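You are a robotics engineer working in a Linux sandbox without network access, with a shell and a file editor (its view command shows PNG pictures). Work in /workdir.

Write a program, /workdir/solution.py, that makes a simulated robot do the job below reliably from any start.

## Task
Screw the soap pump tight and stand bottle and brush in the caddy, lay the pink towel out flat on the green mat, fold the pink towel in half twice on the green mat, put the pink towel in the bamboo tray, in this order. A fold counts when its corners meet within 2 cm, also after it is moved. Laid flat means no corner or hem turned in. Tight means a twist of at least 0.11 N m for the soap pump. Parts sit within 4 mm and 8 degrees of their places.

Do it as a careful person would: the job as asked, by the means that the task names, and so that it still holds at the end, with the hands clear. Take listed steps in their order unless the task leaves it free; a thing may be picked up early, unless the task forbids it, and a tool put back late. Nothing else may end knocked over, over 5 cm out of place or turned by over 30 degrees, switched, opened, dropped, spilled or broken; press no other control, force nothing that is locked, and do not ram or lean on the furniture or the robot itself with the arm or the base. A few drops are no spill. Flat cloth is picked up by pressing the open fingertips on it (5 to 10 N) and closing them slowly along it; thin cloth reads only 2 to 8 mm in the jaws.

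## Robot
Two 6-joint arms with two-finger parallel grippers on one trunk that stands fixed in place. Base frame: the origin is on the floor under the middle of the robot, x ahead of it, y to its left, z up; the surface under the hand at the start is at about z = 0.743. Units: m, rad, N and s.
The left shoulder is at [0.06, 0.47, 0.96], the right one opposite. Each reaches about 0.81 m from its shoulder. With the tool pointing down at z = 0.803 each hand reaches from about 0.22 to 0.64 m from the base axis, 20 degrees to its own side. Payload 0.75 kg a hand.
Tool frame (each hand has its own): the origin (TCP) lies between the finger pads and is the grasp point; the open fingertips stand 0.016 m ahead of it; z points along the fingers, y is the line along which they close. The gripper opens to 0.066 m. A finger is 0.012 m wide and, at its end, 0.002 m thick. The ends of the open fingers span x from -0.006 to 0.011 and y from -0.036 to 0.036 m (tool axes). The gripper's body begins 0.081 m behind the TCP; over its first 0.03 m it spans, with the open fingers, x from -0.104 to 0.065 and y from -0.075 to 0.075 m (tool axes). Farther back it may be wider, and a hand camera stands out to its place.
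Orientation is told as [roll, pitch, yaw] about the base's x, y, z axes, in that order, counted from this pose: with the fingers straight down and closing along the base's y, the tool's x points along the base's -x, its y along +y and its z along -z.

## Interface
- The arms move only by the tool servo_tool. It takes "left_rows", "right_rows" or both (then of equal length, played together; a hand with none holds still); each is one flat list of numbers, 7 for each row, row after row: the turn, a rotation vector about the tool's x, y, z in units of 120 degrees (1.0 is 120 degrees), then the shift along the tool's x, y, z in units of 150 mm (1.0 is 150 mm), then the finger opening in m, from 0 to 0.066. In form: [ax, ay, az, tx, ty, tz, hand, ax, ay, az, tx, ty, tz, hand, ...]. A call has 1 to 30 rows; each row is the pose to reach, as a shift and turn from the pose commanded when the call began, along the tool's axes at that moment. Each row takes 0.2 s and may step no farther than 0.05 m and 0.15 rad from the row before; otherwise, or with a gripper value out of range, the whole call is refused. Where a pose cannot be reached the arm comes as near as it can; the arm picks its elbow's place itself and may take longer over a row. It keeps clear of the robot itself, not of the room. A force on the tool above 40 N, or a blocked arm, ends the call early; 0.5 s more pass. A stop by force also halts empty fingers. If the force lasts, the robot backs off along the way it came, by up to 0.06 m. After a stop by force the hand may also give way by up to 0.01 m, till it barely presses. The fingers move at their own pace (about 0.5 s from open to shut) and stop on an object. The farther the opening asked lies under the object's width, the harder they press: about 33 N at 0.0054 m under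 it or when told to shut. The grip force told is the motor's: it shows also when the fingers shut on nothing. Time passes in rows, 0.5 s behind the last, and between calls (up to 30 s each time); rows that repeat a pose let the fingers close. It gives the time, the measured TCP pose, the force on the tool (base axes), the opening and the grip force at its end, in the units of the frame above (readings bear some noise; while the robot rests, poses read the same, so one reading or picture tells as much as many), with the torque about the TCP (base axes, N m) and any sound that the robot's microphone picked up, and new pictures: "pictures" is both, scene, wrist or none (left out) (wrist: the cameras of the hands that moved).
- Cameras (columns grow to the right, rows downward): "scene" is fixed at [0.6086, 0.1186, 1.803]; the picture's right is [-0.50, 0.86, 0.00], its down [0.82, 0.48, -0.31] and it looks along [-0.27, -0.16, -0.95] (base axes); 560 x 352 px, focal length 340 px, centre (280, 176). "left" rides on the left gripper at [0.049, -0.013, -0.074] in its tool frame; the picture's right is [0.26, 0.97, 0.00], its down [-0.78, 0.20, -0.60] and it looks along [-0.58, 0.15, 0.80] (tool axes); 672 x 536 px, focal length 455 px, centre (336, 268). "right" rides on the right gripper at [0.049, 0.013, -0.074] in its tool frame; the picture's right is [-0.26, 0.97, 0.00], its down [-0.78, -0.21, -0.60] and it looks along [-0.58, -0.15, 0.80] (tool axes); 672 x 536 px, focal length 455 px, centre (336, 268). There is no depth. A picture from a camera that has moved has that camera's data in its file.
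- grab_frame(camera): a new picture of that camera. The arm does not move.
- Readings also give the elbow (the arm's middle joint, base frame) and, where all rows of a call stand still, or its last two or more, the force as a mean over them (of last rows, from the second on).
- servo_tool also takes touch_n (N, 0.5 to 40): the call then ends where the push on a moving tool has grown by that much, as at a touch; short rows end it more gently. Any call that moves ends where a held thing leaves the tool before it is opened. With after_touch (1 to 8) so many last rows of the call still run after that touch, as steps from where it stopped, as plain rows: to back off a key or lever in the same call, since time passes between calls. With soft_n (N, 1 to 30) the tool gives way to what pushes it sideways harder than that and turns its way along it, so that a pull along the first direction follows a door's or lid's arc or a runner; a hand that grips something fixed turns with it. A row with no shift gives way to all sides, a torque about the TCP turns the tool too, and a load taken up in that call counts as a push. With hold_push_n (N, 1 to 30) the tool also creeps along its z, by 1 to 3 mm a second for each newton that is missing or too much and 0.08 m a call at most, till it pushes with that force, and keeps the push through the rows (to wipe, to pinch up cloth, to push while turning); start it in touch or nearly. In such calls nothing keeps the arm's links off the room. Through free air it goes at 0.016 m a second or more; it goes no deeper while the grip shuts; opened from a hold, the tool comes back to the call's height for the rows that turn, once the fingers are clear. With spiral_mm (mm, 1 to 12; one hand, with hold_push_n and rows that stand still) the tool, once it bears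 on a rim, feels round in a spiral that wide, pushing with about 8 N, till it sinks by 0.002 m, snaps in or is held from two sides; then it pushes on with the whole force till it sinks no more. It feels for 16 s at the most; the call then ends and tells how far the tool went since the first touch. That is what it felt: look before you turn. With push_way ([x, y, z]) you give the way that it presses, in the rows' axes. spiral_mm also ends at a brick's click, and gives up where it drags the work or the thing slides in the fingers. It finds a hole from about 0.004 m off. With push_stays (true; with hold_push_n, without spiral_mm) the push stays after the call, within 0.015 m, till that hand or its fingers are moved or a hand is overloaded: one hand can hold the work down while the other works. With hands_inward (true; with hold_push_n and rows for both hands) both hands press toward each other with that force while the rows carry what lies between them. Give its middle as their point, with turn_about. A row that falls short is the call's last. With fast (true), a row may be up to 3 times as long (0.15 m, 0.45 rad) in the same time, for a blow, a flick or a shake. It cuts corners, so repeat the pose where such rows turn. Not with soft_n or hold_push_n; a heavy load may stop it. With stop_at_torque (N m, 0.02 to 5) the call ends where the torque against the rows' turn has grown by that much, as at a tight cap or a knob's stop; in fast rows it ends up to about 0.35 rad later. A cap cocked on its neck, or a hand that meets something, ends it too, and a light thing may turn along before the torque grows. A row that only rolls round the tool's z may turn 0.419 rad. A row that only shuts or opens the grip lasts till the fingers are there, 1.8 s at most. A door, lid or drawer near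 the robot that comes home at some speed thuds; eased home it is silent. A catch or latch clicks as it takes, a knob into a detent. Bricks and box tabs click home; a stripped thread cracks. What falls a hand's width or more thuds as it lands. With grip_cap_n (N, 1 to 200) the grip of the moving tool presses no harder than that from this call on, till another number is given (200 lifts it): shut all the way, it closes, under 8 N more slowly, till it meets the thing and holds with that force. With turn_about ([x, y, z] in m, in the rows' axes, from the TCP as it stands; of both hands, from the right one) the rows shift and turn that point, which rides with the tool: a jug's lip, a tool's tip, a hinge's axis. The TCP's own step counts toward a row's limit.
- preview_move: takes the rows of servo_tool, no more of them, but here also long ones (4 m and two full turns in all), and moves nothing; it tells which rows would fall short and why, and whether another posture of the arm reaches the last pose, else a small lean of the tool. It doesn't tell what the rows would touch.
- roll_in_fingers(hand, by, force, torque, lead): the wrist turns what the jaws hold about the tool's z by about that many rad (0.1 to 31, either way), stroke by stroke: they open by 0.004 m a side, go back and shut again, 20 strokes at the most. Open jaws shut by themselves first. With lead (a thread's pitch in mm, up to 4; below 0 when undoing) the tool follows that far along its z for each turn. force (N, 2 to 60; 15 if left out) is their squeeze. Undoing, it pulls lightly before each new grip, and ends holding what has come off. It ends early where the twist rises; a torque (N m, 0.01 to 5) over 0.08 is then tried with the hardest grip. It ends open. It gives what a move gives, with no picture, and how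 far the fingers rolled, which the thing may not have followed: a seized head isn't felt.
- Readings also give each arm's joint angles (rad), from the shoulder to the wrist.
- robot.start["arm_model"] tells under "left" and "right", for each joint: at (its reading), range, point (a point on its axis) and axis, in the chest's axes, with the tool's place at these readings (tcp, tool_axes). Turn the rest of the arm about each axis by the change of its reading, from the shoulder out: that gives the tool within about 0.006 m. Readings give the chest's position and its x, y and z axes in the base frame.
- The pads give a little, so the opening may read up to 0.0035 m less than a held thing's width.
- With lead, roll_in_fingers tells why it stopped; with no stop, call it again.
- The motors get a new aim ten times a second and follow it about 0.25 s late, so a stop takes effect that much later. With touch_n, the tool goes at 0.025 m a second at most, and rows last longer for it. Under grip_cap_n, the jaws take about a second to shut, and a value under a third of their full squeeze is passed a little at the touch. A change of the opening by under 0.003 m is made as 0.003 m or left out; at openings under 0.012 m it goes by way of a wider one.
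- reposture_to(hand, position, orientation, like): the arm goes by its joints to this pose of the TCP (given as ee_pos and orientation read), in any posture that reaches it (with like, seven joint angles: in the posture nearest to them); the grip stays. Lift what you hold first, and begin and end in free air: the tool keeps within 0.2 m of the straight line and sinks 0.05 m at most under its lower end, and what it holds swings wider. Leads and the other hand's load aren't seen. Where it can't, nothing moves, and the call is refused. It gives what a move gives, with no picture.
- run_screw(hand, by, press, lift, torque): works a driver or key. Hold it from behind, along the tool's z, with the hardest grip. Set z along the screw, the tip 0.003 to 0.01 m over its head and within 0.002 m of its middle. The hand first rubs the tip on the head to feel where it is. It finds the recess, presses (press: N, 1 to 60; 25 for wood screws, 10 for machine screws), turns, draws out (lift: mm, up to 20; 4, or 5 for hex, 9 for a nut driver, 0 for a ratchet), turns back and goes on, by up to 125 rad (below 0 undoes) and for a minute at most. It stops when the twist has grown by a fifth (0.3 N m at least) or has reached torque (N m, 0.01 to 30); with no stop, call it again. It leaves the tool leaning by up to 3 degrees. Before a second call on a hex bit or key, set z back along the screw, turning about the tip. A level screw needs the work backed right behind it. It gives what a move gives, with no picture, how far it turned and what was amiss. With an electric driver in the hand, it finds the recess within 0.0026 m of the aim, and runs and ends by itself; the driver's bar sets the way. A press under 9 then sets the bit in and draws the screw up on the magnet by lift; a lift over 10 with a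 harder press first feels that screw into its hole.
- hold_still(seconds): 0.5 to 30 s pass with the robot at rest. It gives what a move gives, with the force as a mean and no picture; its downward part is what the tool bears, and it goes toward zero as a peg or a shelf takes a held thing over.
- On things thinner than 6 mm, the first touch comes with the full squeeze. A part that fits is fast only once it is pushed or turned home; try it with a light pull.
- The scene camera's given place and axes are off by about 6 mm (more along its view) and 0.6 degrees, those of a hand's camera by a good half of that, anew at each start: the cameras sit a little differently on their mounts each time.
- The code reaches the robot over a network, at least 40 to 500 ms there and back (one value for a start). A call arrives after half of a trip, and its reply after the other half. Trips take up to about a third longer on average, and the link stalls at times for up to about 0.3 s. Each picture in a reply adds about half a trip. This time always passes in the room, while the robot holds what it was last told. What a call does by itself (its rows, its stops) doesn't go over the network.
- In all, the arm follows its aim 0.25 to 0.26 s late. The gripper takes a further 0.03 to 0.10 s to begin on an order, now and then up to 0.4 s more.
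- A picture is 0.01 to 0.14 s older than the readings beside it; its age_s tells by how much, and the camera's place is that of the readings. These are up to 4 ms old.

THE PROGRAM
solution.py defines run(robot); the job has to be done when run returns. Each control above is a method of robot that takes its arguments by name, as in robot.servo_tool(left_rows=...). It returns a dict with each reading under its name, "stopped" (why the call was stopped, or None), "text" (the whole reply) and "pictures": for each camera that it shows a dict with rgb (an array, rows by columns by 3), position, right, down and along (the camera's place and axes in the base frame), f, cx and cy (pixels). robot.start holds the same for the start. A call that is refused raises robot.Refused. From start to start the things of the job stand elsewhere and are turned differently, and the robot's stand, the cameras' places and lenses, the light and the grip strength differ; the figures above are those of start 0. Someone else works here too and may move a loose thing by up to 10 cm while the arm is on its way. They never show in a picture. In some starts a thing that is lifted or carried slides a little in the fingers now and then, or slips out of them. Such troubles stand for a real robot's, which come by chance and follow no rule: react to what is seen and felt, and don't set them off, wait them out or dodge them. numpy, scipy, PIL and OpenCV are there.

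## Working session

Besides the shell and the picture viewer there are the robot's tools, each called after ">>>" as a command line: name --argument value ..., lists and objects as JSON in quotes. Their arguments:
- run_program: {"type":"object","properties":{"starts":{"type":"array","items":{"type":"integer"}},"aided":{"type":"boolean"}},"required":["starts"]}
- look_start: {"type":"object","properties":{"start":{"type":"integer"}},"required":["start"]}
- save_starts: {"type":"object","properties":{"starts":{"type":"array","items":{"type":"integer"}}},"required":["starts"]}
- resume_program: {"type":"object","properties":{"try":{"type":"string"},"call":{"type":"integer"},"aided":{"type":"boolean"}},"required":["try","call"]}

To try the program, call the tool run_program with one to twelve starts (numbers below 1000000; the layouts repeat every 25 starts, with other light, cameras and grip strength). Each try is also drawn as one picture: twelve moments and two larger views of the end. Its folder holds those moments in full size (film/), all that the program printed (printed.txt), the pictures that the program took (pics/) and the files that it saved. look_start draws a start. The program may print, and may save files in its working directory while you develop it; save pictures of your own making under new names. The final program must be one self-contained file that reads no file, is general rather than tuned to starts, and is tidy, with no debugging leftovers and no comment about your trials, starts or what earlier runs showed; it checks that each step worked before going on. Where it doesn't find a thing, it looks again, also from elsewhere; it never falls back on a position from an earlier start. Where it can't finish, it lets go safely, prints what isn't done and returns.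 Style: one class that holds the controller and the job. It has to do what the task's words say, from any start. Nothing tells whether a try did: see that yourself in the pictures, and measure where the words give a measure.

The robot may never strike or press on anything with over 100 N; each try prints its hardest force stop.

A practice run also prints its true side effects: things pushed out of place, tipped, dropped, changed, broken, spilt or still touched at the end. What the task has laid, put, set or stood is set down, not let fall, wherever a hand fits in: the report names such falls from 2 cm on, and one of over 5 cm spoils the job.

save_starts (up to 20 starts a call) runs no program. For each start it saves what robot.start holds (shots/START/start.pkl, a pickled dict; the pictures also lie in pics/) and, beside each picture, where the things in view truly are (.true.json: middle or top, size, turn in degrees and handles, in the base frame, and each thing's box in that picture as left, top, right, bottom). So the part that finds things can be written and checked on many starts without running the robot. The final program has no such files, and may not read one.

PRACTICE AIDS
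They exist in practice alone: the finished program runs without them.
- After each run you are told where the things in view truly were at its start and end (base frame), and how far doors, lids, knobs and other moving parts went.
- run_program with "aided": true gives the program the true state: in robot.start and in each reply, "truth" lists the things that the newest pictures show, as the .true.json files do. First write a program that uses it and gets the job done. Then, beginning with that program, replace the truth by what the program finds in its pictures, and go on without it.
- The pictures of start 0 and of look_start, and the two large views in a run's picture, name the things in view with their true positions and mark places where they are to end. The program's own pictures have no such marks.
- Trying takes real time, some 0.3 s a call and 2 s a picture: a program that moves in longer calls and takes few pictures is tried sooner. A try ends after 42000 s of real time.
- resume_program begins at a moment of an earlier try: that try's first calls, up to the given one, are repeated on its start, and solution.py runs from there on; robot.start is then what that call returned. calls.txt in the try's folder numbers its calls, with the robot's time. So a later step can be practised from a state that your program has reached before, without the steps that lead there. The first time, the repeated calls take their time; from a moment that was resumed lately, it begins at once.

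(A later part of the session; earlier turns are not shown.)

```bash
cd /workdir/dev; ls -la src exp; wc -l src/*; cat build.sh; cat src/a_head.py
```

```text
exp:
total 80
drwxr-xr-x 2 agent agent 4096 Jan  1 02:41 .
drwxr-xr-x 7 agent agent 4096 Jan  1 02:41 ..
-rw-r--r-- 1 agent agent  183 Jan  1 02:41 all1.py
-rw-r--r-- 1 agent agent  538 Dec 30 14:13 cal.py
-rw-r--r-- 1 agent agent 1481 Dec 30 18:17 pin.py
-rw-r--r-- 1 agent agent  777 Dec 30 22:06 pm1.py
-rw-r--r-- 1 agent agent 3537 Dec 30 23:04 pm2.py
-rw-r--r-- 1 agent agent  247 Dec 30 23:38 pm3.py
-rw-r--r-- 1 agent agent 1800 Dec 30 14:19 tw1.py
-rw-r--r-- 1 agent agent 2130 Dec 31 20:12 tw10.py
-rw-r--r-- 1 agent agent  918 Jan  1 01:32 tw11.py
-rw-r--r-- 1 agent agent  440 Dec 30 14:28 tw2.py
-rw-r--r-- 1 agent agent 2682 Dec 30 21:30 tw3.py
-rw-r--r-- 1 agent agent 2202 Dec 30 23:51 tw4.py
-rw-r--r-- 1 agent agent 2547 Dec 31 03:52 tw5.py
-rw-r--r-- 1 agent agent 2079 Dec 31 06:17 tw6.py
-rw-r--r-- 1 agent agent 1989 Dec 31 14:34 tw7.py
-rw-r--r-- 1 agent agent 4517 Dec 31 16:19 tw8.py
-rw-r--r-- 1 agent agent 3463 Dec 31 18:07 tw9.py

src:
total 132
drwxr-xr-x 2 agent agent  4096 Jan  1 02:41 .
drwxr-xr-x 7 agent agent  4096 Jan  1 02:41 ..
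-rw-r--r-- 1 agent agent 13739 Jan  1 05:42 a_head.py
-rw-r--r-- 1 agent agent 14534 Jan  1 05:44 b_things.py
-rw-r--r-- 1 agent agent  8451 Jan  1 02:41 c_cloth.py
-rw-r--r-- 1 agent agent 17543 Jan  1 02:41 j_motion.py
-rw-r--r-- 1 agent agent 24312 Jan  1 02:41 m_things.py
-rw-r--r-- 1 agent agent 31504 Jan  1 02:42 p_towel.py
-rw-r--r-- 1 agent agent    40 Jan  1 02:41 z_run.py
   309 src/a_head.py
   262 src/b_things.py
   160 src/c_cloth.py
   336 src/j_motion.py
   447 src/m_things.py
   524 src/p_towel.py
     4 src/z_run.py
  2042 total
#!/bin/bash
# build.sh [experiment]  -> solution.py
cd /workdir/dev
for f in /workdir/runs/*/cal_*.pkl; do [ -f "$f" ] && cp -n "$f" cal/$(basename $f | sed 's/^cal_//'); done
cat src/[a-y]_*.py > lib.py
cat lib.py src/z_run.py | python3 strip.py > final.py
if [ -n "$1" ]; then cat lib.py devbase.py exp/$1.py > ../solution.py; else cp final.py ../solution.py; fi
python3 -m py_compile final.py ../solution.py && echo built $1 $(date)
"""Screws the pump on the soap bottle, fills the caddy, then spreads, folds and stows the towel."""
from contextlib import suppress
from itertools import combinations
from types import SimpleNamespace

import cv2
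import numpy as np
from scipy.ndimage import binary_fill_holes, gaussian_filter, gaussian_filter1d, map_coordinates
from scipy.optimize import least_squares
from scipy.spatial.transform import Rotation

STEPS = ("screw the soap pump tight", "stand the bottle in the caddy", "stand the brush in the caddy",
         "lay the towel out flat", "fold the towel twice", "put the towel in the tray")
HANDS = ("left", "right")
SIDE = {"left": 1.0, "right": -1.0}
UP = np.array([0.0, 0.0, 1.0])
DOWNWARD = np.diag([-1.0, 1.0, -1.0])
OPEN = 0.066
TIP = 0.0165                # fingertips ahead of the TCP
PAD_X = 0.0025              # middle of the pads along the tool's x
TABLE_Z, MAT_Z = 0.740, 0.743
MAT_HALF = np.array([0.185, 0.26])
TRAY_HALF = np.array([0.145, 0.105])
TOWEL = np.array([0.297, 0.435])
LAYER = 0.006               # thickness of the towel
INSET = 0.018               # of a grip from the corner of the towel
FINGERTIP = np.array([0.0035, 0.0, TIP])
PRESS = 0.005               # aiming this far under a surface presses it with about 7 N
SAFE_Z = 0.94               # above everything on the table
PLATFORM_X, PLATFORM_Z = 0.175, 0.84
BASE_RADIUS = 0.1           # kept free round each shoulder
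CELL = 0.002                # of the map of the table
GRID = np.stack(np.meshgrid(np.arange(0.17, 0.87, CELL), np.arange(-0.64, 0.46, CELL), 0.0, indexing="ij"), -1)[:, :, 0]

# Straight edges of a finger as the hand's camera sees them (tool axes, y counted from the pad).
FINGER_EDGES = np.array([[[-1.25, 0.0, 16.5], [-21.7, 5.67, -40.0]],
                         [[-1.25, 0.0, 16.5], [2.8, 0.0, 16.7]],
                         [[8.42, 2.24, 16.9], [16.0, 17.8, -20.0]]]) / 1000
# Joint angles from which a hand's camera sees several edges of the mat.
SURVEY_POSTURES = np.array([[1.0, -0.3, 2.3, 0.0, 0.5, 2.0], [0.3, 0.6, 0.8, 0.9, 1.6, 1.5],
                            [1.1, -0.3, 2.3, -0.8, 1.0, 0.0], [0.0, 0.5, 1.4, 0.6, 1.9, -1.1],
                            [0.1, -0.7, 2.5, 0.5, 0.7, -2.6]])
PARK_POSTURE = np.array([-0.5, -0.45, 1.95, 0.0, 1.55, 0.0])
# Spots on the mat that suit the arms' reach: for the bottle, for whatever lies, and for small things that stand.
BOTTLE_SPOT, LYING_SPOT, STANDING_SPOT = np.array([[0.31, 0.03, MAT_Z], [0.35, 0.175, MAT_Z], [0.45, 0.11, MAT_Z]])


# ---------------------------------------------------------------- geometry

def turn(vector):
    return cv2.Rodrigues(np.asarray(vector, float))[0]


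def turn_of(matrix):
    return Rotation.from_matrix(matrix).as_rotvec()


def turn_between(first, second):
    axis = np.cross(first, second)
    return unit(axis) * np.arctan2(norm(axis), first @ second)


def resampled(rows, count):
    """So many rows in even steps along these, without the first."""
    times = np.linspace(0, len(rows) - 1, count + 1)[1:]
    return np.array([np.interp(times, np.arange(len(rows)), column) for column in rows.T]).T


def about_z(angle):
    c, s = np.cos(angle), np.sin(angle)
    return np.array([[c, -s, 0], [s, c, 0], [0, 0, 1]])


def about_y(angle):
    c, s = np.cos(angle), np.sin(angle)
    return np.array([[c, 0, s], [0, 1, 0], [-s, 0, c]])


def norm(vector):
    return np.linalg.norm(vector, axis=-1)


def unit(vector):
    return vector / (norm(vector)[..., None] + 1e-12)


def wrap(angle, period=2 * np.pi):
    return (angle + period / 2) % period - period / 2


def heading(vector):
    return np.arctan2(vector[1], vector[0])


def level(angle):
    return np.array([np.cos(angle), np.sin(angle), 0.0])


def at_height(point, z):
    return np.array([point[0], point[1], z])


def tool_axes(yaw, lean=0.0, toward=None):
    """Fingers down and turned by yaw, then swung by lean toward a heading (default: the yaw)."""
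    toward = yaw if toward is None else toward
    return turn(lean * level(toward - np.pi / 2)) @ about_z(yaw) @ DOWNWARD


def leanings(out, most):
    """Leans up to so many degrees as (angle, heading): small ones first, and those toward `out` before the others."""
    options = [(lean, aside) for lean in range(0, most, 4) for aside in range(-135, 181, 45) if lean or not aside]
    return np.radians(sorted(options, key=lambda option: option[0] + 0.1 * abs(option[1]))) + [0, out]


def arm_links(model, chest):
    """Link lengths and joint senses of an arm, from the robot's own description."""
    points, axes, angles = np.array(model["point"]), np.array(model["axis"]), np.array(model["at"])
    upper, fore, hand = points[3] - points[1], points[5] - points[3], model["tcp"] - points[5]
    sense = np.sign([axes[0, 2], 1, 1, axes[4] @ fore, 1, axes[6] @ hand])
    bend = np.arctan2(upper @ level(angles[0] * sense[0]), upper[2]) - angles[1]
    return SimpleNamespace(shoulder=points[1] + chest, upper=norm(upper), bend=bend, fore=norm(fore),
                           hand=norm(hand), sense=sense, limits=np.delete(model["range"], 2, 0))


def arm_points(links, joints):
    """Elbow, wrist, TCP and tool axes at these joint angles."""
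    a = joints * links.sense
    waist = about_z(a[0])
    elbow = links.shoulder + links.upper * (waist @ about_y(a[1] + links.bend))[:, 2]
    forearm = waist @ about_y(a[1] + a[2])
    wrist = elbow + links.fore * forearm[:, 2]
    axes = forearm @ about_z(a[3]) @ about_y(a[4]) @ about_z(a[5])
    return elbow, wrist, wrist + links.hand * axes[:, 2], axes


def forward(links, joints):
    return arm_points(links, joints)[2:]


def inverse(links, position, axes, near, margin=0.0):
    """The joint angles nearest to `near` that give this pose; None where there are none."""
    reach = position - links.hand * axes[:, 2] - links.shoulder
    radius, span = np.hypot(reach[0], reach[1]), norm(reach)
    cosine = (links.upper ** 2 + span ** 2 - links.fore ** 2) / (2 * links.upper * span)
    if abs(cosine) > 1:
        return None
    upper = np.arctan2(radius, reach[2]) - np.arccos(cosine)
    fore = np.arctan2(radius - links.upper * np.sin(upper), reach[2] - links.upper * np.cos(upper))
    rest = (about_z(heading(reach)) @ about_y(fore)).T @ axes
    options = []
    for flip in (1, -1):
        roll = np.arctan2(flip * rest[1, 2], flip * rest[0, 2])
        pitch = flip * np.arccos(np.clip(rest[2, 2], -1, 1))
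        spin = heading(((about_z(roll) @ about_y(pitch)).T @ rest)[:, 0])
        joints = links.sense * [heading(reach), upper - links.bend, fore - upper + links.bend, roll, pitch, spin]
        if np.all(joints > links.limits[:, 0] + margin) and np.all(joints < links.limits[:, 1] - margin):
            options.append(joints)
    return min(options, key=lambda joints: norm(joints - near), default=None)


def sag_and_friction(links, joints):
    """How far each soft joint hangs from its command, and half the width of its friction band."""
    elbow, wrist, tcp, _ = arm_points(links, joints)
    out = level(joints[0] * links.sense[0])
    r_elbow, r_wrist, r_tcp = ((point - links.shoulder) @ out for point in (elbow, wrist, tcp))
    on_shoulder = 7.6 * r_elbow + 7.6 * r_wrist + 3.9 * r_tcp
    on_elbow = 7.6 * (r_wrist - r_elbow) + 3.9 * (r_tcp - r_elbow)
    sag = np.array([0, 3.4 * on_shoulder, 1.5 * on_elbow, 0, 0, 0])
    band = np.array([3, 3 + 2.2 * abs(on_shoulder), 5 + 2 * abs(on_elbow), 4, 6, 4])
    return sag / 1000, band / 1000


# ---------------------------------------------------------------- pictures

def project(view, points):
    local = (points - view.position) @ view.axes
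    return local[..., :2] / np.maximum(local[..., 2:], 1e-3) * view.f + view.centre


def rays(view, pixels):
    flat = (np.asarray(pixels, float) - view.centre) / view.f
    return np.concatenate([flat, np.ones(flat.shape[:-1] + (1,))], -1) @ view.axes.T


def on_plane(view, pixels, z):
    ray = rays(view, pixels)
    return view.position + ray * ((z - view.position[2]) / np.minimum(ray[..., 2:], -1e-3))


def shifted(view, change):
    """The view with its camera moved and turned by a small change (base axes)."""
    return SimpleNamespace(**{**vars(view), "position": view.position + change[:3],
                              "axes": turn(change[3:6]) @ view.axes})


def sample(image, pixels):
    where = [pixels[..., 1], pixels[..., 0]]
    if image.ndim == 2:
        return map_coordinates(image, where, order=1, mode="nearest")
    return np.stack([map_coordinates(plane, where, order=1, mode="nearest") for plane in np.moveaxis(image, 2, 0)], -1)


def within(image, pixels, border=2):
    return np.all((pixels >= border) & (pixels <= np.array(image.shape[1::-1]) - 1 - border), axis=-1)


def colours(rgb, white=1.0, blur=0.8):
    """Brightness, redness and blueness (both as logarithms against green) of a picture."""
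    image = (cv2.GaussianBlur(rgb.astype(np.float32), (0, 0), blur) + 2) / np.float32(white)
    return image[..., 1], np.log(image[..., 0] / image[..., 1]), np.log(image[..., 2] / image[..., 1])


def opened(mask, size):
    return cv2.morphologyEx(mask.astype(np.uint8), cv2.MORPH_OPEN, np.ones((size, size), np.uint8))


def blobs(mask, least):
    """The connected parts of a mask with at least so many pixels, the largest first."""
    count, labels, stats, _ = cv2.connectedComponentsWithStats(mask.astype(np.uint8))
    order = sorted(range(1, count), key=lambda k: -stats[k, cv2.CC_STAT_AREA])
    return [labels == k for k in order if stats[k, cv2.CC_STAT_AREA] >= least]


def outline(mask):
    contours = cv2.findContours(mask.astype(np.uint8), cv2.RETR_EXTERNAL, cv2.CHAIN_APPROX_NONE)[0]
    return max(contours, key=len)[:, 0].astype(float)


def peak_places(profiles):
    """For each row, where its highest value lies, to a fraction of a sample."""
    best = np.clip(np.argmax(profiles, 1), 1, profiles.shape[1] - 2)
    before, top, after = (profiles[np.arange(len(best)), best + k] for k in (-1, 0, 1))
    return best + np.clip(0.5 * (before - after) / np.minimum(before - 2 * top + after, -1e-9), -1, 1)


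def green_mask(rgb):
    bright, red, blue = colours(rgb, blur=1.0)
    return opened((red + blue < -0.28) & (red < -0.08) & (red > -0.55) & (blue < -0.04) & (bright > 28), 5)


def mat_border(rgb, reach):
    """Pixels on the border between the green mat and the table, and the table's colour there."""
    image = cv2.GaussianBlur(rgb.astype(np.float32), (0, 0), 1.0) + 2
    steps = np.linspace(-reach, reach, 21)
    pixels, table = [np.zeros((0, 2))], [np.zeros((0, 3))]
    for part in blobs(green_mask(rgb), 1500):
        border = gaussian_filter1d(outline(part), 3, axis=0, mode="wrap")
        normal = unit(np.roll(border, -3, 0) - np.roll(border, 3, 0))[::5, ::-1] * [-1, 1]
        lines = border[::5, None] + normal[:, None] * steps[:, None]
        seen = sample(image, lines)
        inner, outer = seen[:, :3, 0].mean(1), seen[:, -4:].mean(1)
        good = within(rgb, lines).all(1) & (outer[:, 0] > 1.6 * inner) & (outer.max(1) < 1.3 * outer.min(1))
        place = (peak_places(np.gradient(seen[..., 0], axis=1)) - 10) * reach / 10
        pixels.append((border[::5] + normal * place[:, None])[good])
        table.append(outer[good])
    return np.vstack(pixels), np.vstack(table)


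def mat_corners(mat):
    flat = np.array([[-1, -1], [1, -1], [1, 1], [-1, 1]]) * MAT_HALF @ about_z(mat[2])[:2, :2].T + mat[:2]
    return np.c_[flat, np.full(4, MAT_Z)]


def border_misfit(view, pixels, mat):
    """Distance in pixels from each border pixel to the nearest edge of the mat."""
    corners = mat_corners(mat) - view.position
    planes = np.cross(corners, np.roll(corners, -1, 0))
    misfit = rays(view, pixels) @ (planes / norm((planes @ view.axes)[:, :2])[:, None]).T * view.f
    return misfit[np.arange(len(misfit)), np.argmin(np.abs(misfit), 1)]


def finger_edges(opening):
    edges = FINGER_EDGES + [0, opening / 2, 0]
    return np.vstack([edges, edges * [1, -1, 1]])


def fit_mount(camera, image):
    """Corrects a hand camera's place in the tool frame from the open fingers' outline in a picture."""
    edges, change = finger_edges(OPEN), np.zeros(6)
    which = np.repeat(np.arange(6), [40, 8, 40] * 2)
    along = np.concatenate([np.linspace(0.1, 1, 40), np.linspace(0.3, 1.6, 8), np.linspace(0.1, 1, 40)] * 2)
    points = edges[which, 0] + (edges[which, 1] - edges[which, 0]) * along[:, None]
    inside = np.array([[0.004, sign * (OPEN / 2 + 0.003), -0.005] for sign in np.repeat([1, -1], 3)])

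    def lines(view):
        ends = project(view, edges)
        normal = unit(ends[:, 1] - ends[:, 0])[:, ::-1] * [-1, 1]
        return ends[:, 0], normal * np.sign(np.sum((ends[:, 0] - project(view, inside)) * normal, 1))[:, None]

    for reach in (50, 20, 6, 3):
        view = shifted(camera, change)
        steps = np.arange(-reach, reach + 0.1, 0.5)
        start, normal = project(view, points), lines(view)[1][which]
        across = start[:, None] + normal[:, None] * steps[:, None]
        seen = sample(image, across)
        rise = np.gradient(np.log(seen + 10) if reach > 6 else seen, axis=1)
        good = within(image, start, 8) & (seen[:, -1] > 1.3 * seen.min(1))
        found = start + normal * (peak_places(rise) * 0.5 - reach)[:, None]

        def misfit(x):
            origin, outward = lines(shifted(camera, x))
            distance = np.sum((found - origin[which]) * outward[which], 1)
            return np.r_[distance[good], x / ([0.006] * 3 + [0.008] * 3)]

        change = least_squares(misfit, change, loss="soft_l1" if reach > 6 else "cauchy",
                               f_scale=max(reach / 20, 0.5), x_scale=0.002).x
    return shifted(camera, change)
```

```bash
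cd /workdir/dev; cat src/b_things.py
```

```text
# ---------------------------------------------------------------- the small things in pictures

def lathed(*rings, middle=(0.0, 0.0)):
    """Points of a convex round body, from rings of (radius, height) in millimetres."""
    around = np.array([level(angle) for angle in np.linspace(0, 2 * np.pi, 24, endpoint=False)])
    return np.vstack([radius * around + [*middle, height] for radius, height in rings]) / 1000


def rounded_box(half_x, half_y, radius, bottom, top, x=0.0):
    return np.vstack([lathed((radius, bottom), (radius, top), middle=(x + i * (half_x - radius), k * (half_y - radius)))
                      for i in (-1, 1) for k in (-1, 1)])


def black(bright, red, blue):
    neutral = (np.abs(red) < 0.14) & (np.abs(red + blue - 0.04) < 0.2)
    return [neutral & (bright < limit) for limit in (0.3, 0.4, 0.5, 0.62, 0.76, 0.92)]


def slate(bright, red, blue):
    neutral = (np.abs(red) < 0.16) & (np.abs(red + blue - 0.06) < 0.18)
    return [neutral & (bright * np.exp(4 * (red - blue)) < limit) for limit in (0.36, 0.45, 0.55, 0.66, 0.78, 0.92)]


def amber(bright, red, blue):
    return [(red - blue > 2 * limit) & (red > limit) & (blue < -0.03) & (bright < 0.9) for limit in (0.13, 0.2, 0.28)]


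def wooden(bright, red, blue):
    return [(red - blue > limit) & (red > 0.08) & (red < 0.34) & (red + blue < 0) & (bright > 0.45) for limit in (0.3, 0.42)]


def bamboo(bright, red, blue):
    return [(red - blue > limit) & (red > 0.05) & (red + blue < 0.05) & (bright > 0.15) for limit in (0.3, 0.42, 0.54)]


def resting(height, tilt, roll, count, period=2 * np.pi):
    """The poses in which a thing can rest on the table, turned in so many steps."""
    return [(height * UP, about_z(period * k / count) @ about_y(tilt) @ about_z(roll)) for k in range(count)]


def shape_of(name, parts, masks, contrast, poses, columns, width=0.0, bulk=(), holes=(), cover=(), waist=()):
    """A thing as convex parts, with how its colour stands out, and groups of poses in which it rests.

    Columns (middle, radius) enclose it; bulk is more of it in other colours; cover may hide the parts.
    While it lies, it is gripped at its waist (place along its axis, width)."""
    return SimpleNamespace(name=name, parts=parts, masks=masks, contrast=contrast, poses=poses, columns=columns,
                           width=width, bulk=list(bulk), holes=holes, cover=list(cover), waist=waist,
                           middle=np.vstack(parts).mean(0))


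FOOT, LABEL = lathed((25, 0), (25, 35)), lathed((27, 33), (27, 74))
SHOULDER = lathed((25, 69), (25, 78), (22.8, 85.5), (17.2, 90.5), (12, 94))
BOTTLE = shape_of("soap bottle", [SHOULDER, lathed((10, 90), (10, 108))], amber, [0.8, -1, -0.2],
                  [resting(0, 0, 0, 1), resting(0.025, np.pi / 2, 0, 30)],
                  [([0, 0, 0.025], 0.026), ([0, 0, 0.068], 0.026), ([0, 0, 0.096], 0.013)], 0.049,
                  [lathed((26, 0), (26, 85), (12, 108))], waist=(0.055, 0.049))
DISPENSER = shape_of("soap bottle with its pump", [SHOULDER], amber, BOTTLE.contrast, BOTTLE.poses,
                     BOTTLE.columns + [([0, 0, 0.112], 0.028)], 0.031, BOTTLE.bulk + [lathed((17, 90), (17, 140))],
                     cover=[lathed((17, 93), (17, 116), (11, 138))], waist=(0.06, 0.049))
BRUSH = shape_of("brush", [lathed((18.5, 22), (18.5, 34)), lathed((8, 36), (13.5, 48), (15, 56), (13.4, 62), (7, 66))],
                 wooden, [1, 0, -1], [resting(0, 0, 0, 1), resting(0.019, np.pi / 2, 0, 24)],
                 [([0, 0, 0.018], 0.02), ([0, 0, 0.047], 0.02)], 0.029, [lathed((20, 0), (20, 34))], waist=(0.028, 0.037))
PUMP = shape_of("soap pump", [lathed((15.7, 0), (15.7, 17), (13.5, 21)), lathed((4.5, 20), (4.5, 36)),
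                              lathed((9.7, 33.7), (9.7, 42.8)), rounded_box(13.4, 3, 1, 36.8, 41.8, 13.4)],
                black, [0, -1, 0], [resting(0, 0, 0, 12), resting(0.0195, 1.79, 1.32, 18), resting(0.0195, 1.79, -1.32, 18)],
                [([0, 0, 0.012], 0.02), ([0.012, 0, 0.035], 0.016)], 0.031, waist=(0.012, 0.031))
ROUND_PUMP = shape_of("pump without its nozzle", PUMP.parts[:-1], black, PUMP.contrast, [], [])
CADDY = shape_of("caddy", [rounded_box(68, 34, 12, 0, 34)], slate, [-2.2, 0, 1.2], [resting(0, 0, 0, 15, np.pi)],
                 [([x, 0, -0.004], 0.04) for x in (-0.036, 0, 0.036)],
                 holes=[lathed((26, 33.5), middle=(30, 0)), lathed((20, 33.5), middle=(-36, 0))])
IN_HOLE = [lathed((26.5, 30), (26.5, 93), (17, 102), (17, 124), (11, 146), middle=(30, 0))]
FILLED = shape_of("caddy with the bottle", CADDY.parts, slate, CADDY.contrast, [resting(0, 0, 0, 30)],
                  CADDY.columns + [([0.03, 0, 0.12], 0.028)], bulk=IN_HOLE, holes=CADDY.holes[1:], cover=IN_HOLE)
TRAY = shape_of("tray", [rounded_box(145, 105, 4, 0, 22)], bamboo, [1, 0, -1], [resting(0, 0, 0, 36, np.pi)], [])
SHAPES = {shape.name: shape for shape in (CADDY, FILLED, BOTTLE, DISPENSER, BRUSH, PUMP, TRAY)}
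HOLES = {DISPENSER.name: np.array([0.030, 0, 0.034]), BRUSH.name: np.array([-0.036, 0, 0.034])}
NECK = np.array([0, 0, 0.108])
SCREWED = np.array([0, 0, 0.096])   # the pump's lower rim over the bottle's foot
COLLAR_GRIP = 0.0215        # of the TCP over the pump's lower rim
# How far a fit may stray from a pose (shift and turn): seen from afar, from close by, and in the fingers.
ON_TABLE = np.array([0.008, 0.008, 0.0008, 0.003, 0.003, 0.2])
CLOSE_BY = np.array([0.008, 0.008, 0.004, 0.003, 0.003, 0.1])
IN_HAND = np.array([0.003, 0.003, 0.003, 0.006, 0.006, 0.06])


def placed(pose, points):
    return pose[0] + points @ pose[1].T


def in_frame(frame, pose):
    return (pose[0] - frame[0]) @ frame[1], frame[1].T @ pose[1]


def compose(frame, pose):
    return placed(frame, pose[0]), frame[1] @ pose[1]


def alike(first, second, distance, angle):
    return norm(first[0] - second[0]) < distance and norm(turn_of(first[1].T @ second[1])) < angle


def stands(pose):
    return pose[1][2, 2] > 0.7


def parts_in_view(shape, pose):
    """The parts that show in a thing's own colour, and those that cover them. A lying bottle shows its foot too."""
    if shape.masks is amber and not stands(pose):
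        return shape.parts + [FOOT], shape.cover + [LABEL]
    return shape.parts, shape.cover


def gripper_points(opening):
    """Points on the fingers, the body and the camera of a gripper (tool axes)."""
    fingers = [[x, side * (opening / 2 + y), TIP - h] for h in np.arange(0, 0.095, 0.012) for side in (1, -1)
               for x in (-0.003 - 0.37 * h, 0.009 + 0.2 * h) for y in (0, 0.002 + 0.42 * h)]
    body = [[x, y, z] for x in np.linspace(-0.104, 0.065, 8) for y in np.linspace(-0.075, 0.075, 7) for z in (-0.081, -0.13)]
    return np.array(fingers + body + [[x, y, -0.062] for x in (0.04, 0.065) for y in (-0.03, 0, 0.03)])


def hulls(view, parts):
    """For each convex part, the points that make its outline in a picture, and their pixels."""
    for part in parts:
        pixels = project(view, part).astype(np.float32)
        order = cv2.convexHull(pixels, returnPoints=False)[:, 0]
        yield part[order], pixels[order]


def silhouette(view, parts):
    mask = np.zeros(view.rgb.shape[:2], np.uint8)
    for _, pixels in hulls(view, parts):
        cv2.fillConvexPoly(mask, np.int32(np.clip(pixels, -2000, 2000) * 8), 1, shift=3)
    return mask > 0


def contour(view, parts):
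    """Points along the outline of a body, and the outward direction of each in the picture."""
    shapes, points, normals = list(hulls(view, parts)), [], []
    for corners, pixels in shapes:
        corners, pixels = np.vstack([corners, corners[:1]]), np.vstack([pixels, pixels[:1]])
        steps = np.diff(pixels, axis=0)
        marks = np.r_[0, np.cumsum(norm(steps))]
        along = np.arange(0.5, marks[-1], max(2.5, marks[-1] / 120))
        edge = np.searchsorted(marks, along) - 1
        spots = corners[edge] + (corners[edge + 1] - corners[edge]) * ((along - marks[edge]) / norm(steps)[edge])[:, None]
        outward = unit(steps[edge])[:, ::-1] * [1, -1]
        free = [all(cv2.pointPolygonTest(hull, tuple(pixel), False) < 0 for _, hull in shapes)
                for pixel in project(view, spots) + 2 * outward]
        points.append(spots[free])
        normals.append(outward[free])
    return np.vstack(points), np.vstack(normals)


def fit_outline(view, shape, pose, spread, hidden=False, reach=0.008):
    """Moves a shape's pose until its outline lies on the edges in a picture.

    Returns the pose and the share of the visible outline that met an edge."""
    image = np.log(cv2.GaussianBlur(view.rgb.astype(np.float32), (0, 0), 0.8) + 8) @ np.float32(shape.contrast)
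    parts, cover = parts_in_view(shape, pose)
    hidden = (finger_mask(view) | hidden | silhouette(view, [placed(pose, part) for part in cover])).astype(np.float32)
    centre, axes, change = placed(pose, shape.middle), pose[1], np.zeros(6)

    def moved(x):
        turned = turn(x[3:]) @ axes
        return centre + x[:3] - turned @ shape.middle, turned

    for reach in np.maximum(np.array([reach, reach / 2, 0.002, 0.001]) * view.f / norm(centre - view.position), 2):
        groups = [parts] + [[hole] for hole in shape.holes]
        points, normals = map(np.vstack, zip(*(contour(view, [placed(pose, part) for part in group]) for group in groups)))
        pixels, steps = project(view, points), np.arange(-reach - 1, reach + 1.1, 0.5)
        across = pixels[:, None] + normals[:, None] * steps[:, None]
        fall = -(np.gradient(sample(image, across), axis=1) * (sample(hidden, across) == 0))[:, 1:-1]
        visible = within(image, pixels, 4) & (sample(hidden, pixels) == 0)
        good = visible & (fall.max(1) > 0.015)
        found = pixels + normals * (steps[1] + 0.5 * peak_places(fall))[:, None]
        local = (points - pose[0]) @ pose[1]

        def misfit(x):
            return np.sum((project(view, placed(moved(x), local)) - found) * normals, 1)[good]

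        def robust(x):
            values = 3 * misfit(x) / reach
            return np.r_[5 * x / spread, np.sign(values) * reach / 3 * np.sqrt(np.log1p(values ** 2))]

        change = least_squares(robust, change, x_scale=spread, max_nfev=12).x
        pose = moved(change)
    return pose, np.sum(np.abs(misfit(change)) < reach) / max(visible.sum(), 0.3 * len(points))


def ground_height(mat, point):
    return MAT_Z if np.all(np.abs(((point - at_height(mat, 0)) @ about_z(mat[2]))[:2]) < MAT_HALF) else TABLE_Z


def centroid(mask):
    moments = cv2.moments(mask.view(np.uint8), True)
    return np.array([moments["m10"], moments["m01"]]) / max(moments["m00"], 1)


def showing(view, shape, pose):
    """The pixels in which a thing shows its own colour."""
    parts, cover = (silhouette(view, [placed(pose, part) for part in group]) for group in parts_in_view(shape, pose))
    return parts & ~cover


def match_blob(view, shape, poses, blob, visible, mat):
    """These resting poses, moved so that a thing's silhouette lies on a blob, each after its overlap with it."""
    pixel, area, options = centroid(blob), np.count_nonzero(blob), []
    middle = np.mean([part.mean(0) for part in parts_in_view(shape, poses[0])[0]], 0)
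    for origin, axes in poses:
        height = placed((origin, axes), middle)[2]
        height += ground_height(mat, on_plane(view, pixel, TABLE_Z + height))
        spot = on_plane(view, pixel, height)
        drawn = showing(view, shape, (spot - axes @ middle, axes)) & visible
        on_table = 0.2 < spot[0] < 0.84 and (-0.6 if shape is TRAY else -0.27) < spot[1] < 0.62
        if not (on_table and 0.4 < np.count_nonzero(drawn) / area < 2.5):
            break
        pose = on_plane(view, 2 * pixel - centroid(drawn), height) - axes @ middle, axes
        drawn = showing(view, shape, pose) & visible
        options.append((np.count_nonzero(drawn & blob) / np.count_nonzero(drawn | blob), pose))
    return options


def find(view, shape, mat, hidden=False):
    """The pose of a thing that rests on the table in a picture, or None."""
    visible, options = ~(finger_mask(view) | hidden), []
    bright, red, blue = colours(view.rgb, view.white, 0.7)
    for mask in shape.masks(bright, red, blue):
        found = [silhouette_of(blob) for blob in blobs(opened(mask & visible, 3 if view.name == "scene" else 5), 25)[:12]]
        found = [blob for blob in found if shape.masks is not amber or np.median(red[blob]) > 0.3]
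        for poses in shape.poses:
            joined = (np.any(pieces, 0) for count in (2, 3) for pieces in combinations(found[:4], count))
            for blob in joined if shape.masks is amber and not stands(poses[0]) else found:
                options += match_blob(view, shape, poses, blob, visible, mat)
    options = [(overlap - 0.1 * (shape is not PUMP and not stands(pose)), pose) for overlap, pose in options if overlap > 0.55]
    ranked, options = sorted(options, key=lambda option: -option[0]), []
    for overlap, pose in ranked:
        if len(options) < 5 and not any(alike(pose, other, 0.004, 0.4) for _, other in options):
            options.append((overlap, pose))
    if shape is CADDY:
        options += [(overlap, (pose[0], pose[1] @ about_z(np.pi))) for overlap, pose in options]
    fits = [(overlap, *fit_outline(view, shape, pose, ON_TABLE, hidden)) for overlap, pose in options]
    _, pose, quality = max(fits, key=lambda fit: fit[0] + 2 * fit[2], default=(0, None, 0))
    find.fits = fits  #dev
    return pose if quality > 0.6 else None


def silhouette_of(blob):
    return cv2.fillPoly(np.zeros(blob.shape, np.uint8), [np.int32(outline(blob))], 1) > 0


def facing_nozzle(view, foot):
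    """The axes of an upright pump, from where the colour of its head reaches out beyond its round parts."""
    foot = fit_outline(view, ROUND_PUMP, (foot, np.eye(3)), CLOSE_BY / 2, reach=0.004)[0][0]
    bright, red, blue = colours(view.rgb, view.white)
    image = np.dstack([np.log(bright), 4 * red, 4 * blue])
    difference = image - np.median(sample(image, project(view, foot + lathed((5, 42.8)))), 0)
    body = silhouette(view, [foot + part * [1.13, 1.13, 1] for part in ROUND_PUMP.parts + [lathed((15.7, -4), (15.7, 0))]])
    likeness = np.clip(0.6 - norm(np.maximum(difference, [0, -9, -9])), -0.1, 0.3) * ~(finger_mask(view) | body)
    frames = [about_z(angle) for angle in np.radians(np.arange(0, 360, 8))]
    scores = [likeness[silhouette(view, [placed((foot, axes), PUMP.parts[-1])])].sum() for axes in frames]
    return frames[np.argmax(gaussian_filter1d(scores, 1.0, mode="wrap"))]
```

```bash
cd /workdir/dev; cat src/j_motion.py
```

```text
class Job:
    """The controller of both arms, and the steps of the job."""

    def __init__(self, robot):
        self.robot = robot
        self.reading = robot.start
        self.arm = {hand: self.describe_arm(hand) for hand in HANDS}
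        self.white = {}
        self.scene_error = np.zeros(6)
        self.mat = None
        self.things = {}
        self.held = None
        self.cargo = None
        self.laid_by = -1
        self.steps_done = 0

    def describe_arm(self, hand):
        start, side = self.robot.start, SIDE[hand]
        links = arm_links(start["arm_model"][hand], np.array(start["chest position"]))
        joints = np.delete(start[hand + "_joint angles"], 2)
        right, along = unit(np.array([0.2558 * side, 0.9667, 0])), unit(np.array([-0.577, 0.1526 * side, 0.8024]))
        picture = start["pictures"][hand]
        camera = SimpleNamespace(position=np.array([0.0485, -0.013 * side, -0.074]),
                                 axes=np.c_[right, np.cross(along, right), along], f=picture["f"],
                                 centre=np.array([picture["cx"], picture["cy"]]) - 0.5)
        return SimpleNamespace(links=links, camera=camera, offset=np.zeros(6), goal=joints, command=joints,
                               way=np.zeros(6), bias=np.zeros((2, 6)), sure=False, opening=start[hand + "_grip_width"])

    # ------------------------------------------------------------ where the arms are

    def read_joints(self, hand):
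        """Joint angles as the motors tell them, refined by the more finely resolved pose reading."""
        rough = np.delete(self.reading[hand + "_joint angles"], 2)
        axes = Rotation.from_euler("xyz", self.reading[hand + "_orientation"]).as_matrix() @ DOWNWARD
        fine = inverse(self.arm[hand].links, np.array(self.reading[hand + "_ee_pos"]), axes, rough, -0.1)
        return fine if fine is not None and np.abs(fine - rough).max() < 0.006 else rough

    def joints(self, hand):
        return self.read_joints(hand) + self.arm[hand].offset

    def pose(self, hand):
        return forward(self.arm[hand].links, self.joints(hand))

    def goal(self, hand):
        return forward(self.arm[hand].links, self.arm[hand].goal)

    def width(self, hand):
        return self.reading[hand + "_grip_width"]

    def solve(self, hand, position, axes, near=None, margin=0.11):
        arm = self.arm[hand]
        return inverse(arm.links, position, axes, arm.goal if near is None else near, margin)

    def outward(self, hand, point):
        return heading(point - self.arm[hand].links.shoulder)

    def within_reach(self, hand, position, axes):
        links = self.arm[hand].links
        slack = links.upper + links.fore - norm(position - links.hand * axes[:, 2] - links.shoulder)
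        return slack > 0.015 and self.solve(hand, position, axes) is not None

    # ------------------------------------------------------------ moving

    def line(self, hand, position, axes=None, step=0.035, start=None):
        """Joint angles along a straight line to a pose."""
        joints = self.arm[hand].goal if start is None else start
        origin, first = forward(self.arm[hand].links, joints)
        swing = np.zeros(3) if axes is None else turn_of(axes @ first.T)
        count = 1 + int(max(norm(position - origin) / step, norm(swing) / (3.5 * step)))
        path = []
        for share in np.arange(1, count + 1) / count:
            joints = self.solve(hand, origin + share * (position - origin), turn(share * swing) @ first, joints, 0.06)
            if joints is None:
                raise RuntimeError(f"the {hand} hand cannot reach {np.round(position, 3)}")
            path.append(joints)
        return path

    def arc(self, hand, joints, step=0.04, start=None):
        """Joint angles along a straight line in joint space."""
        first = self.arm[hand].goal if start is None else start
        poses = [forward(self.arm[hand].links, first + share * (joints - first)) for share in np.linspace(0, 1, 9)]
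        pace = max(max(norm(b[0] - a[0]) / step, norm(turn_of(b[1] @ a[1].T)) / (3.4 * step))
                   for a, b in zip(poses, poses[1:]))
        count = 1 + int(max(8 * pace, np.abs(joints - first).max() / 0.25))
        return list(first + np.arange(1, count + 1)[:, None] / count * (joints - first))

    def commands(self, hand, path):
        """The joint commands that make the sagging, sticking joints follow a path."""
        arm = self.arm[hand]
        previous, way, result = self.joints(hand), arm.way, []
        for joints in path:
            way = np.clip(way + (joints - previous) / 0.004, -1, 1)
            sag, band = sag_and_friction(arm.links, joints)
            bias = arm.bias[0] * (1 - way) / 2 + arm.bias[1] * (1 + way) / 2
            result.append(np.clip(joints - arm.offset - sag + way * band - bias,
                                  arm.links.limits[:, 0] + 0.01, arm.links.limits[:, 1] - 0.01))
            previous = joints
        arm.way = way
        return result

    def follow(self, paths, openings=None, free=True, **options):
        """Plays joint paths of one or both hands together. Returns why the robot stopped, if it did."""
        count = max(len(path) for path in paths.values())
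        tracks = {}
        for hand, path in paths.items():
            arm = self.arm[hand]
            path = list(path) + [path[-1]] * (count - len(path))
            wanted = np.broadcast_to((openings or {}).get(hand, arm.opening), count)
            tracks[hand] = np.c_[[arm.command] + self.commands(hand, path), np.r_[wanted[0], wanted]]
            arm.goal, arm.opening = path[-1], float(wanted[-1])
        stopped = self.play(tracks, **options)
        for hand in paths:
            arm = self.arm[hand]
            if stopped or "hold_push_n" in options or "soft_n" in options:
                arm.goal = self.joints(hand)
            elif free:
                error = np.clip(self.joints(hand) - arm.goal, -0.03, 0.03) * (np.abs(arm.way) == 1)
                arm.bias = np.clip(arm.bias + error * np.where([arm.way < 0, arm.way > 0], 1.0, 0.4), -0.05, 0.05)
        return stopped

    def play(self, tracks, turn_limit=0.145, **options):
        """Sends tracks of joint commands and openings, split into steps and calls that the robot accepts."""
        pieces = 1
        for hand, track in tracks.items():
            poses = [forward(self.arm[hand].links, row[:6]) for row in track]
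            pieces = np.maximum(pieces, [1 + int(max(norm(b[0] - a[0]) / 0.048, norm(turn_of(b[1] @ a[1].T)) / turn_limit))
                                         for a, b in zip(poses, poses[1:])])
        times = np.concatenate([k + np.arange(1, n + 1) / n for k, n in enumerate(pieces)])
        for first in range(0, len(times), 30):
            sent, rows = {}, {}
            for hand, track in tracks.items():
                arm = self.arm[hand]
                sent[hand] = np.array([np.interp(times[first:first + 30], np.arange(len(track)), column)
                                       for column in track.T]).T
                origin, frame = forward(arm.links, arm.command)
                rows[hand + "_rows"] = []
                for row in sent[hand]:
                    position, axes = forward(arm.links, row[:6])
                    rows[hand + "_rows"] += np.r_[turn_of(frame.T @ axes) / np.radians(120),
                                                  (position - origin) @ frame / 0.15, np.clip(row[6], 0, OPEN)].tolist()
            self.reading = self.robot.servo_tool(**rows, **options)
            stopped = self.reading["stopped"] or ("out of reach" if "out of reach" in self.reading["text"] else None)
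            for hand in tracks:
                self.track_command(hand, sent[hand][:, :6], stopped, options)
            if stopped:
                return stopped
        return None

    def track_command(self, hand, sent, stopped, options):
        """Works out what the arm is now commanded to, also where a call ended early or gave way."""
        arm = self.arm[hand]
        yielded = "hold_push_n" in options or "soft_n" in options
        if not stopped and not yielded:
            arm.command = sent[-1]
            return
        joints = self.read_joints(hand)
        neutral = joints - sag_and_friction(arm.links, joints)[0]
        command = sent[-1]
        if stopped:
            track = np.vstack([arm.command, sent])
            dense = np.vstack([np.linspace(a, b, 20) for a, b in zip(track, track[1:])])
            command = dense[np.argmin(norm((dense - neutral) * [1, 1, 1, 0.3, 0.3, 0.3]))]
        if yielded:
            position, axes = forward(arm.links, neutral)
            position = position + axes[:, 2] * (0.009 + options.get("hold_push_n", 0) / 1400)
            estimate = inverse(arm.links, position, forward(arm.links, command)[1], command, -0.1)
            command = neutral if estimate is None else estimate
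        arm.command, arm.way, arm.bias, arm.sure = command, np.zeros(6), arm.bias - arm.bias.mean(0), False

    def resync(self, hand):
        """In free air, makes the arm's command exactly what the controller takes it to be."""
        arm = self.arm[hand]
        position, axes = forward(arm.links, arm.command)
        try:
            self.reading = self.robot.reposture_to(
                hand=hand, position=position.tolist(), like=np.insert(arm.command, 2, 0).tolist(),
                orientation=Rotation.from_matrix(axes @ DOWNWARD).as_euler("xyz").tolist())
        except self.robot.Refused:
            return
        arm.bias, arm.sure = arm.bias - arm.bias.mean(0), True

    def move(self, hand, position, axes=None, opening=None, step=0.035, **options):
        return self.follow({hand: self.line(hand, position, axes, step)},
                           None if opening is None else {hand: opening}, **options)

    def swing(self, hand, position, axes, opening=None):
        """Goes to a pose through free air by the shortest way of the joints."""
        joints = self.solve(hand, position, axes)
        if joints is None:
            raise RuntimeError(f"the {hand} hand cannot reach {np.round(position, 3)}")
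        for _ in range(2):
            stopped = self.follow({hand: self.arc(hand, joints)}, None if opening is None else {hand: opening})
            if self.arm[hand].sure:
                break
            self.resync(hand)
        return stopped

    def travel(self, hand, position, axes, opening=None):
        """Goes to a pose over the top of whatever stands on the table."""
        here, frame = self.goal(hand)
        if norm((position - here)[:2]) < 0.03 and norm(turn_of(axes @ frame.T)) < 0.3 and self.arm[hand].sure:
            return self.move(hand, position, axes, opening)
        if here[2] < SAFE_Z - 0.01:
            self.move(hand, self.pulled_in(hand, at_height(here, SAFE_Z), frame), step=0.045)
        self.swing(hand, self.pulled_in(hand, at_height(position, max(position[2], SAFE_Z)), axes), axes, opening)
        if position[2] < SAFE_Z:
            self.move(hand, position)

    def pulled_in(self, hand, position, axes):
        """A position, brought nearer to the shoulder if it is out of reach."""
        for pull in np.arange(0, 0.15, 0.005):
            nearer = position - pull * level(self.outward(hand, position))
            if self.within_reach(hand, nearer, axes):
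                return nearer
        return position

    def settle(self, hand, sideways=0.001, upright=0.003, tries=6):
        """Nudges the command until the tool really stands at its goal."""
        for _ in range(tries):
            error = self.pose(hand)[0] - self.goal(hand)[0]
            if norm(error[:2]) < sideways and abs(error[2]) < upright:
                return
            self.follow({hand: [self.arm[hand].goal]})

    def set_fingers(self, hand, opening, rows=3, **options):
        """Moves the fingers and leaves the arm's command as it is."""
        arm = self.arm[hand]
        arm.opening = opening
        self.play({hand: np.tile(np.r_[arm.command, opening], (rows + 1, 1))}, **options)
        if "hold_push_n" in options:
            arm.goal = self.joints(hand)
        return self.width(hand)

    def roll(self, hand, angle, pace=0.38, **options):
        """Turns only the last joint, clockwise as the hand sees it. Returns the angle turned, and any stop."""
        arm = self.arm[hand]
        sense, before = arm.links.sense[5], self.read_joints(hand)[5]
        track = np.tile(np.r_[arm.command, arm.opening], (2 + int(abs(angle) / pace), 1))
        track[:, 5] += np.linspace(0, angle * sense, len(track))
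        stopped = self.play({hand: track}, 0.41, **options)
        arm.goal = np.r_[arm.goal[:5], self.joints(hand)[5]]
        return (self.read_joints(hand)[5] - before) * sense, stopped

    def roll_room(self, hand):
        """How far the last joint can still be turned back (negative) and on."""
        arm = self.arm[hand]
        return np.sort((arm.links.limits[5] + [0.12, -0.12] - arm.command[5]) * arm.links.sense[5])

    def park(self, *hands):
        for _ in range(2):
            if not self.follow({hand: self.arc(hand, PARK_POSTURE) for hand in hands}):
                return
            for hand in hands:
                self.resync(hand)

    # ------------------------------------------------------------ cameras

    def hand_view(self, hand, joints):
        camera = self.arm[hand].camera
        position, axes = forward(self.arm[hand].links, joints)
        return SimpleNamespace(position=position + axes @ camera.position, axes=axes @ camera.axes,
                               f=camera.f, centre=camera.centre, name=hand)

    def look(self, name):
        """A new picture with its camera's corrected place."""
        reply = self.robot.grab_frame(camera=name)
        self.reading = {**self.reading, **reply}
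        picture = reply["pictures"][name]
        if name == "scene":
            view = SimpleNamespace(position=np.array(picture["position"]), f=picture["f"], name=name,
                                   axes=np.c_[picture["right"], picture["down"], picture["along"]],
                                   centre=np.array([picture["cx"], picture["cy"]]) - 0.5)
            view = shifted(view, self.scene_error)
        else:
            view = self.hand_view(name, self.joints(name))
            view.opening, view.mount = self.width(name), self.arm[name].camera
        view.rgb, view.white = picture["rgb"], self.white.get(name)
        return view

    def calibrate(self):
        """Finds the mat, the cameras' true places and the joints' zero errors from the mat's edges."""
        for hand in HANDS:
            self.resync(hand)
        self.follow({hand: self.line(hand, at_height(self.goal(hand)[0], 1.05)) for hand in HANDS},
                    dict.fromkeys(HANDS, OPEN))
        shots = {hand: [] for hand in HANDS}
        for posture in SURVEY_POSTURES:
            self.follow({hand: self.arc(hand, posture) + [posture] for hand in HANDS})
            for hand in HANDS:
                rgb = self.look(hand).rgb
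                shots[hand].append((self.read_joints(hand), rgb, *mat_border(rgb, 5)))
        self.park(*HANDS)
        scene = self.look("scene")
        border, table = mat_border(scene.rgb, 3)
        if len(border) < 30:
            raise RuntimeError("the green mat is not in view")
        self.white["scene"] = np.median(table, 0)
        for hand in HANDS:
            table = np.vstack([shot[3] for shot in shots[hand]])
            self.white[hand] = np.median(table, 0)
            mean = np.mean([shot[1][..., 1] for shot in shots[hand]], 0, dtype=np.float32)
            self.arm[hand].camera = fit_mount(self.arm[hand].camera, cv2.GaussianBlur(mean, (0, 0), 1))
        self.fit_arms(shots, scene, border)

    def fit_arms(self, shots, scene, border):
        flat = on_plane(scene, border, MAT_Z)[:, :2]
        middle, size, angle = cv2.minAreaRect(flat.astype(np.float32))
        first = np.r_[middle, wrap(np.radians(angle) + (size[0] > size[1]) * np.pi / 2, np.pi)]
        cameras = {hand: self.arm[hand].camera for hand in HANDS}
        spread = np.r_[[0.05] * 3, [0.008] * 3, [0.01] * 3,
                       ([0.02, 0.008, 0.008, 0.03, 0.03, 0.04] + [0.0003] * 3 + [0.002] * 3) * 2]

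        def misfit(x):
            mat = first + x[:3]
            parts = [x / spread * 3, border_misfit(shifted(scene, x[3:9]), border, mat)]
            for hand, own in zip(HANDS, x[9:].reshape(2, 12)):
                self.arm[hand].camera = shifted(cameras[hand], own[6:])
                parts += [border_misfit(self.hand_view(hand, joints + own[:6]), pixels[::2], mat)
                          for joints, _, pixels, _ in shots[hand]]
            return np.concatenate(parts)

        def robust(x, scale):
            values = misfit(x)
            seen = values[len(x):]
            return np.r_[values[:len(x)], np.sign(seen) * scale * np.sqrt(np.log1p((seen / scale) ** 2))]

        x = np.zeros(len(spread))
        for scale in (20, 5, 1.5):
            x = least_squares(robust, x, args=(scale,), x_scale=spread, max_nfev=12).x
        if np.median(np.abs(misfit(x))) > 1.5:
            raise RuntimeError("the cameras do not agree on where the mat is")
        self.mat, self.scene_error = first + x[:3], x[3:9]
        for hand, own in zip(HANDS, x[9:].reshape(2, 12)):
            self.arm[hand].offset = own[:6]
            self.arm[hand].goal = self.arm[hand].goal + own[:6]
```

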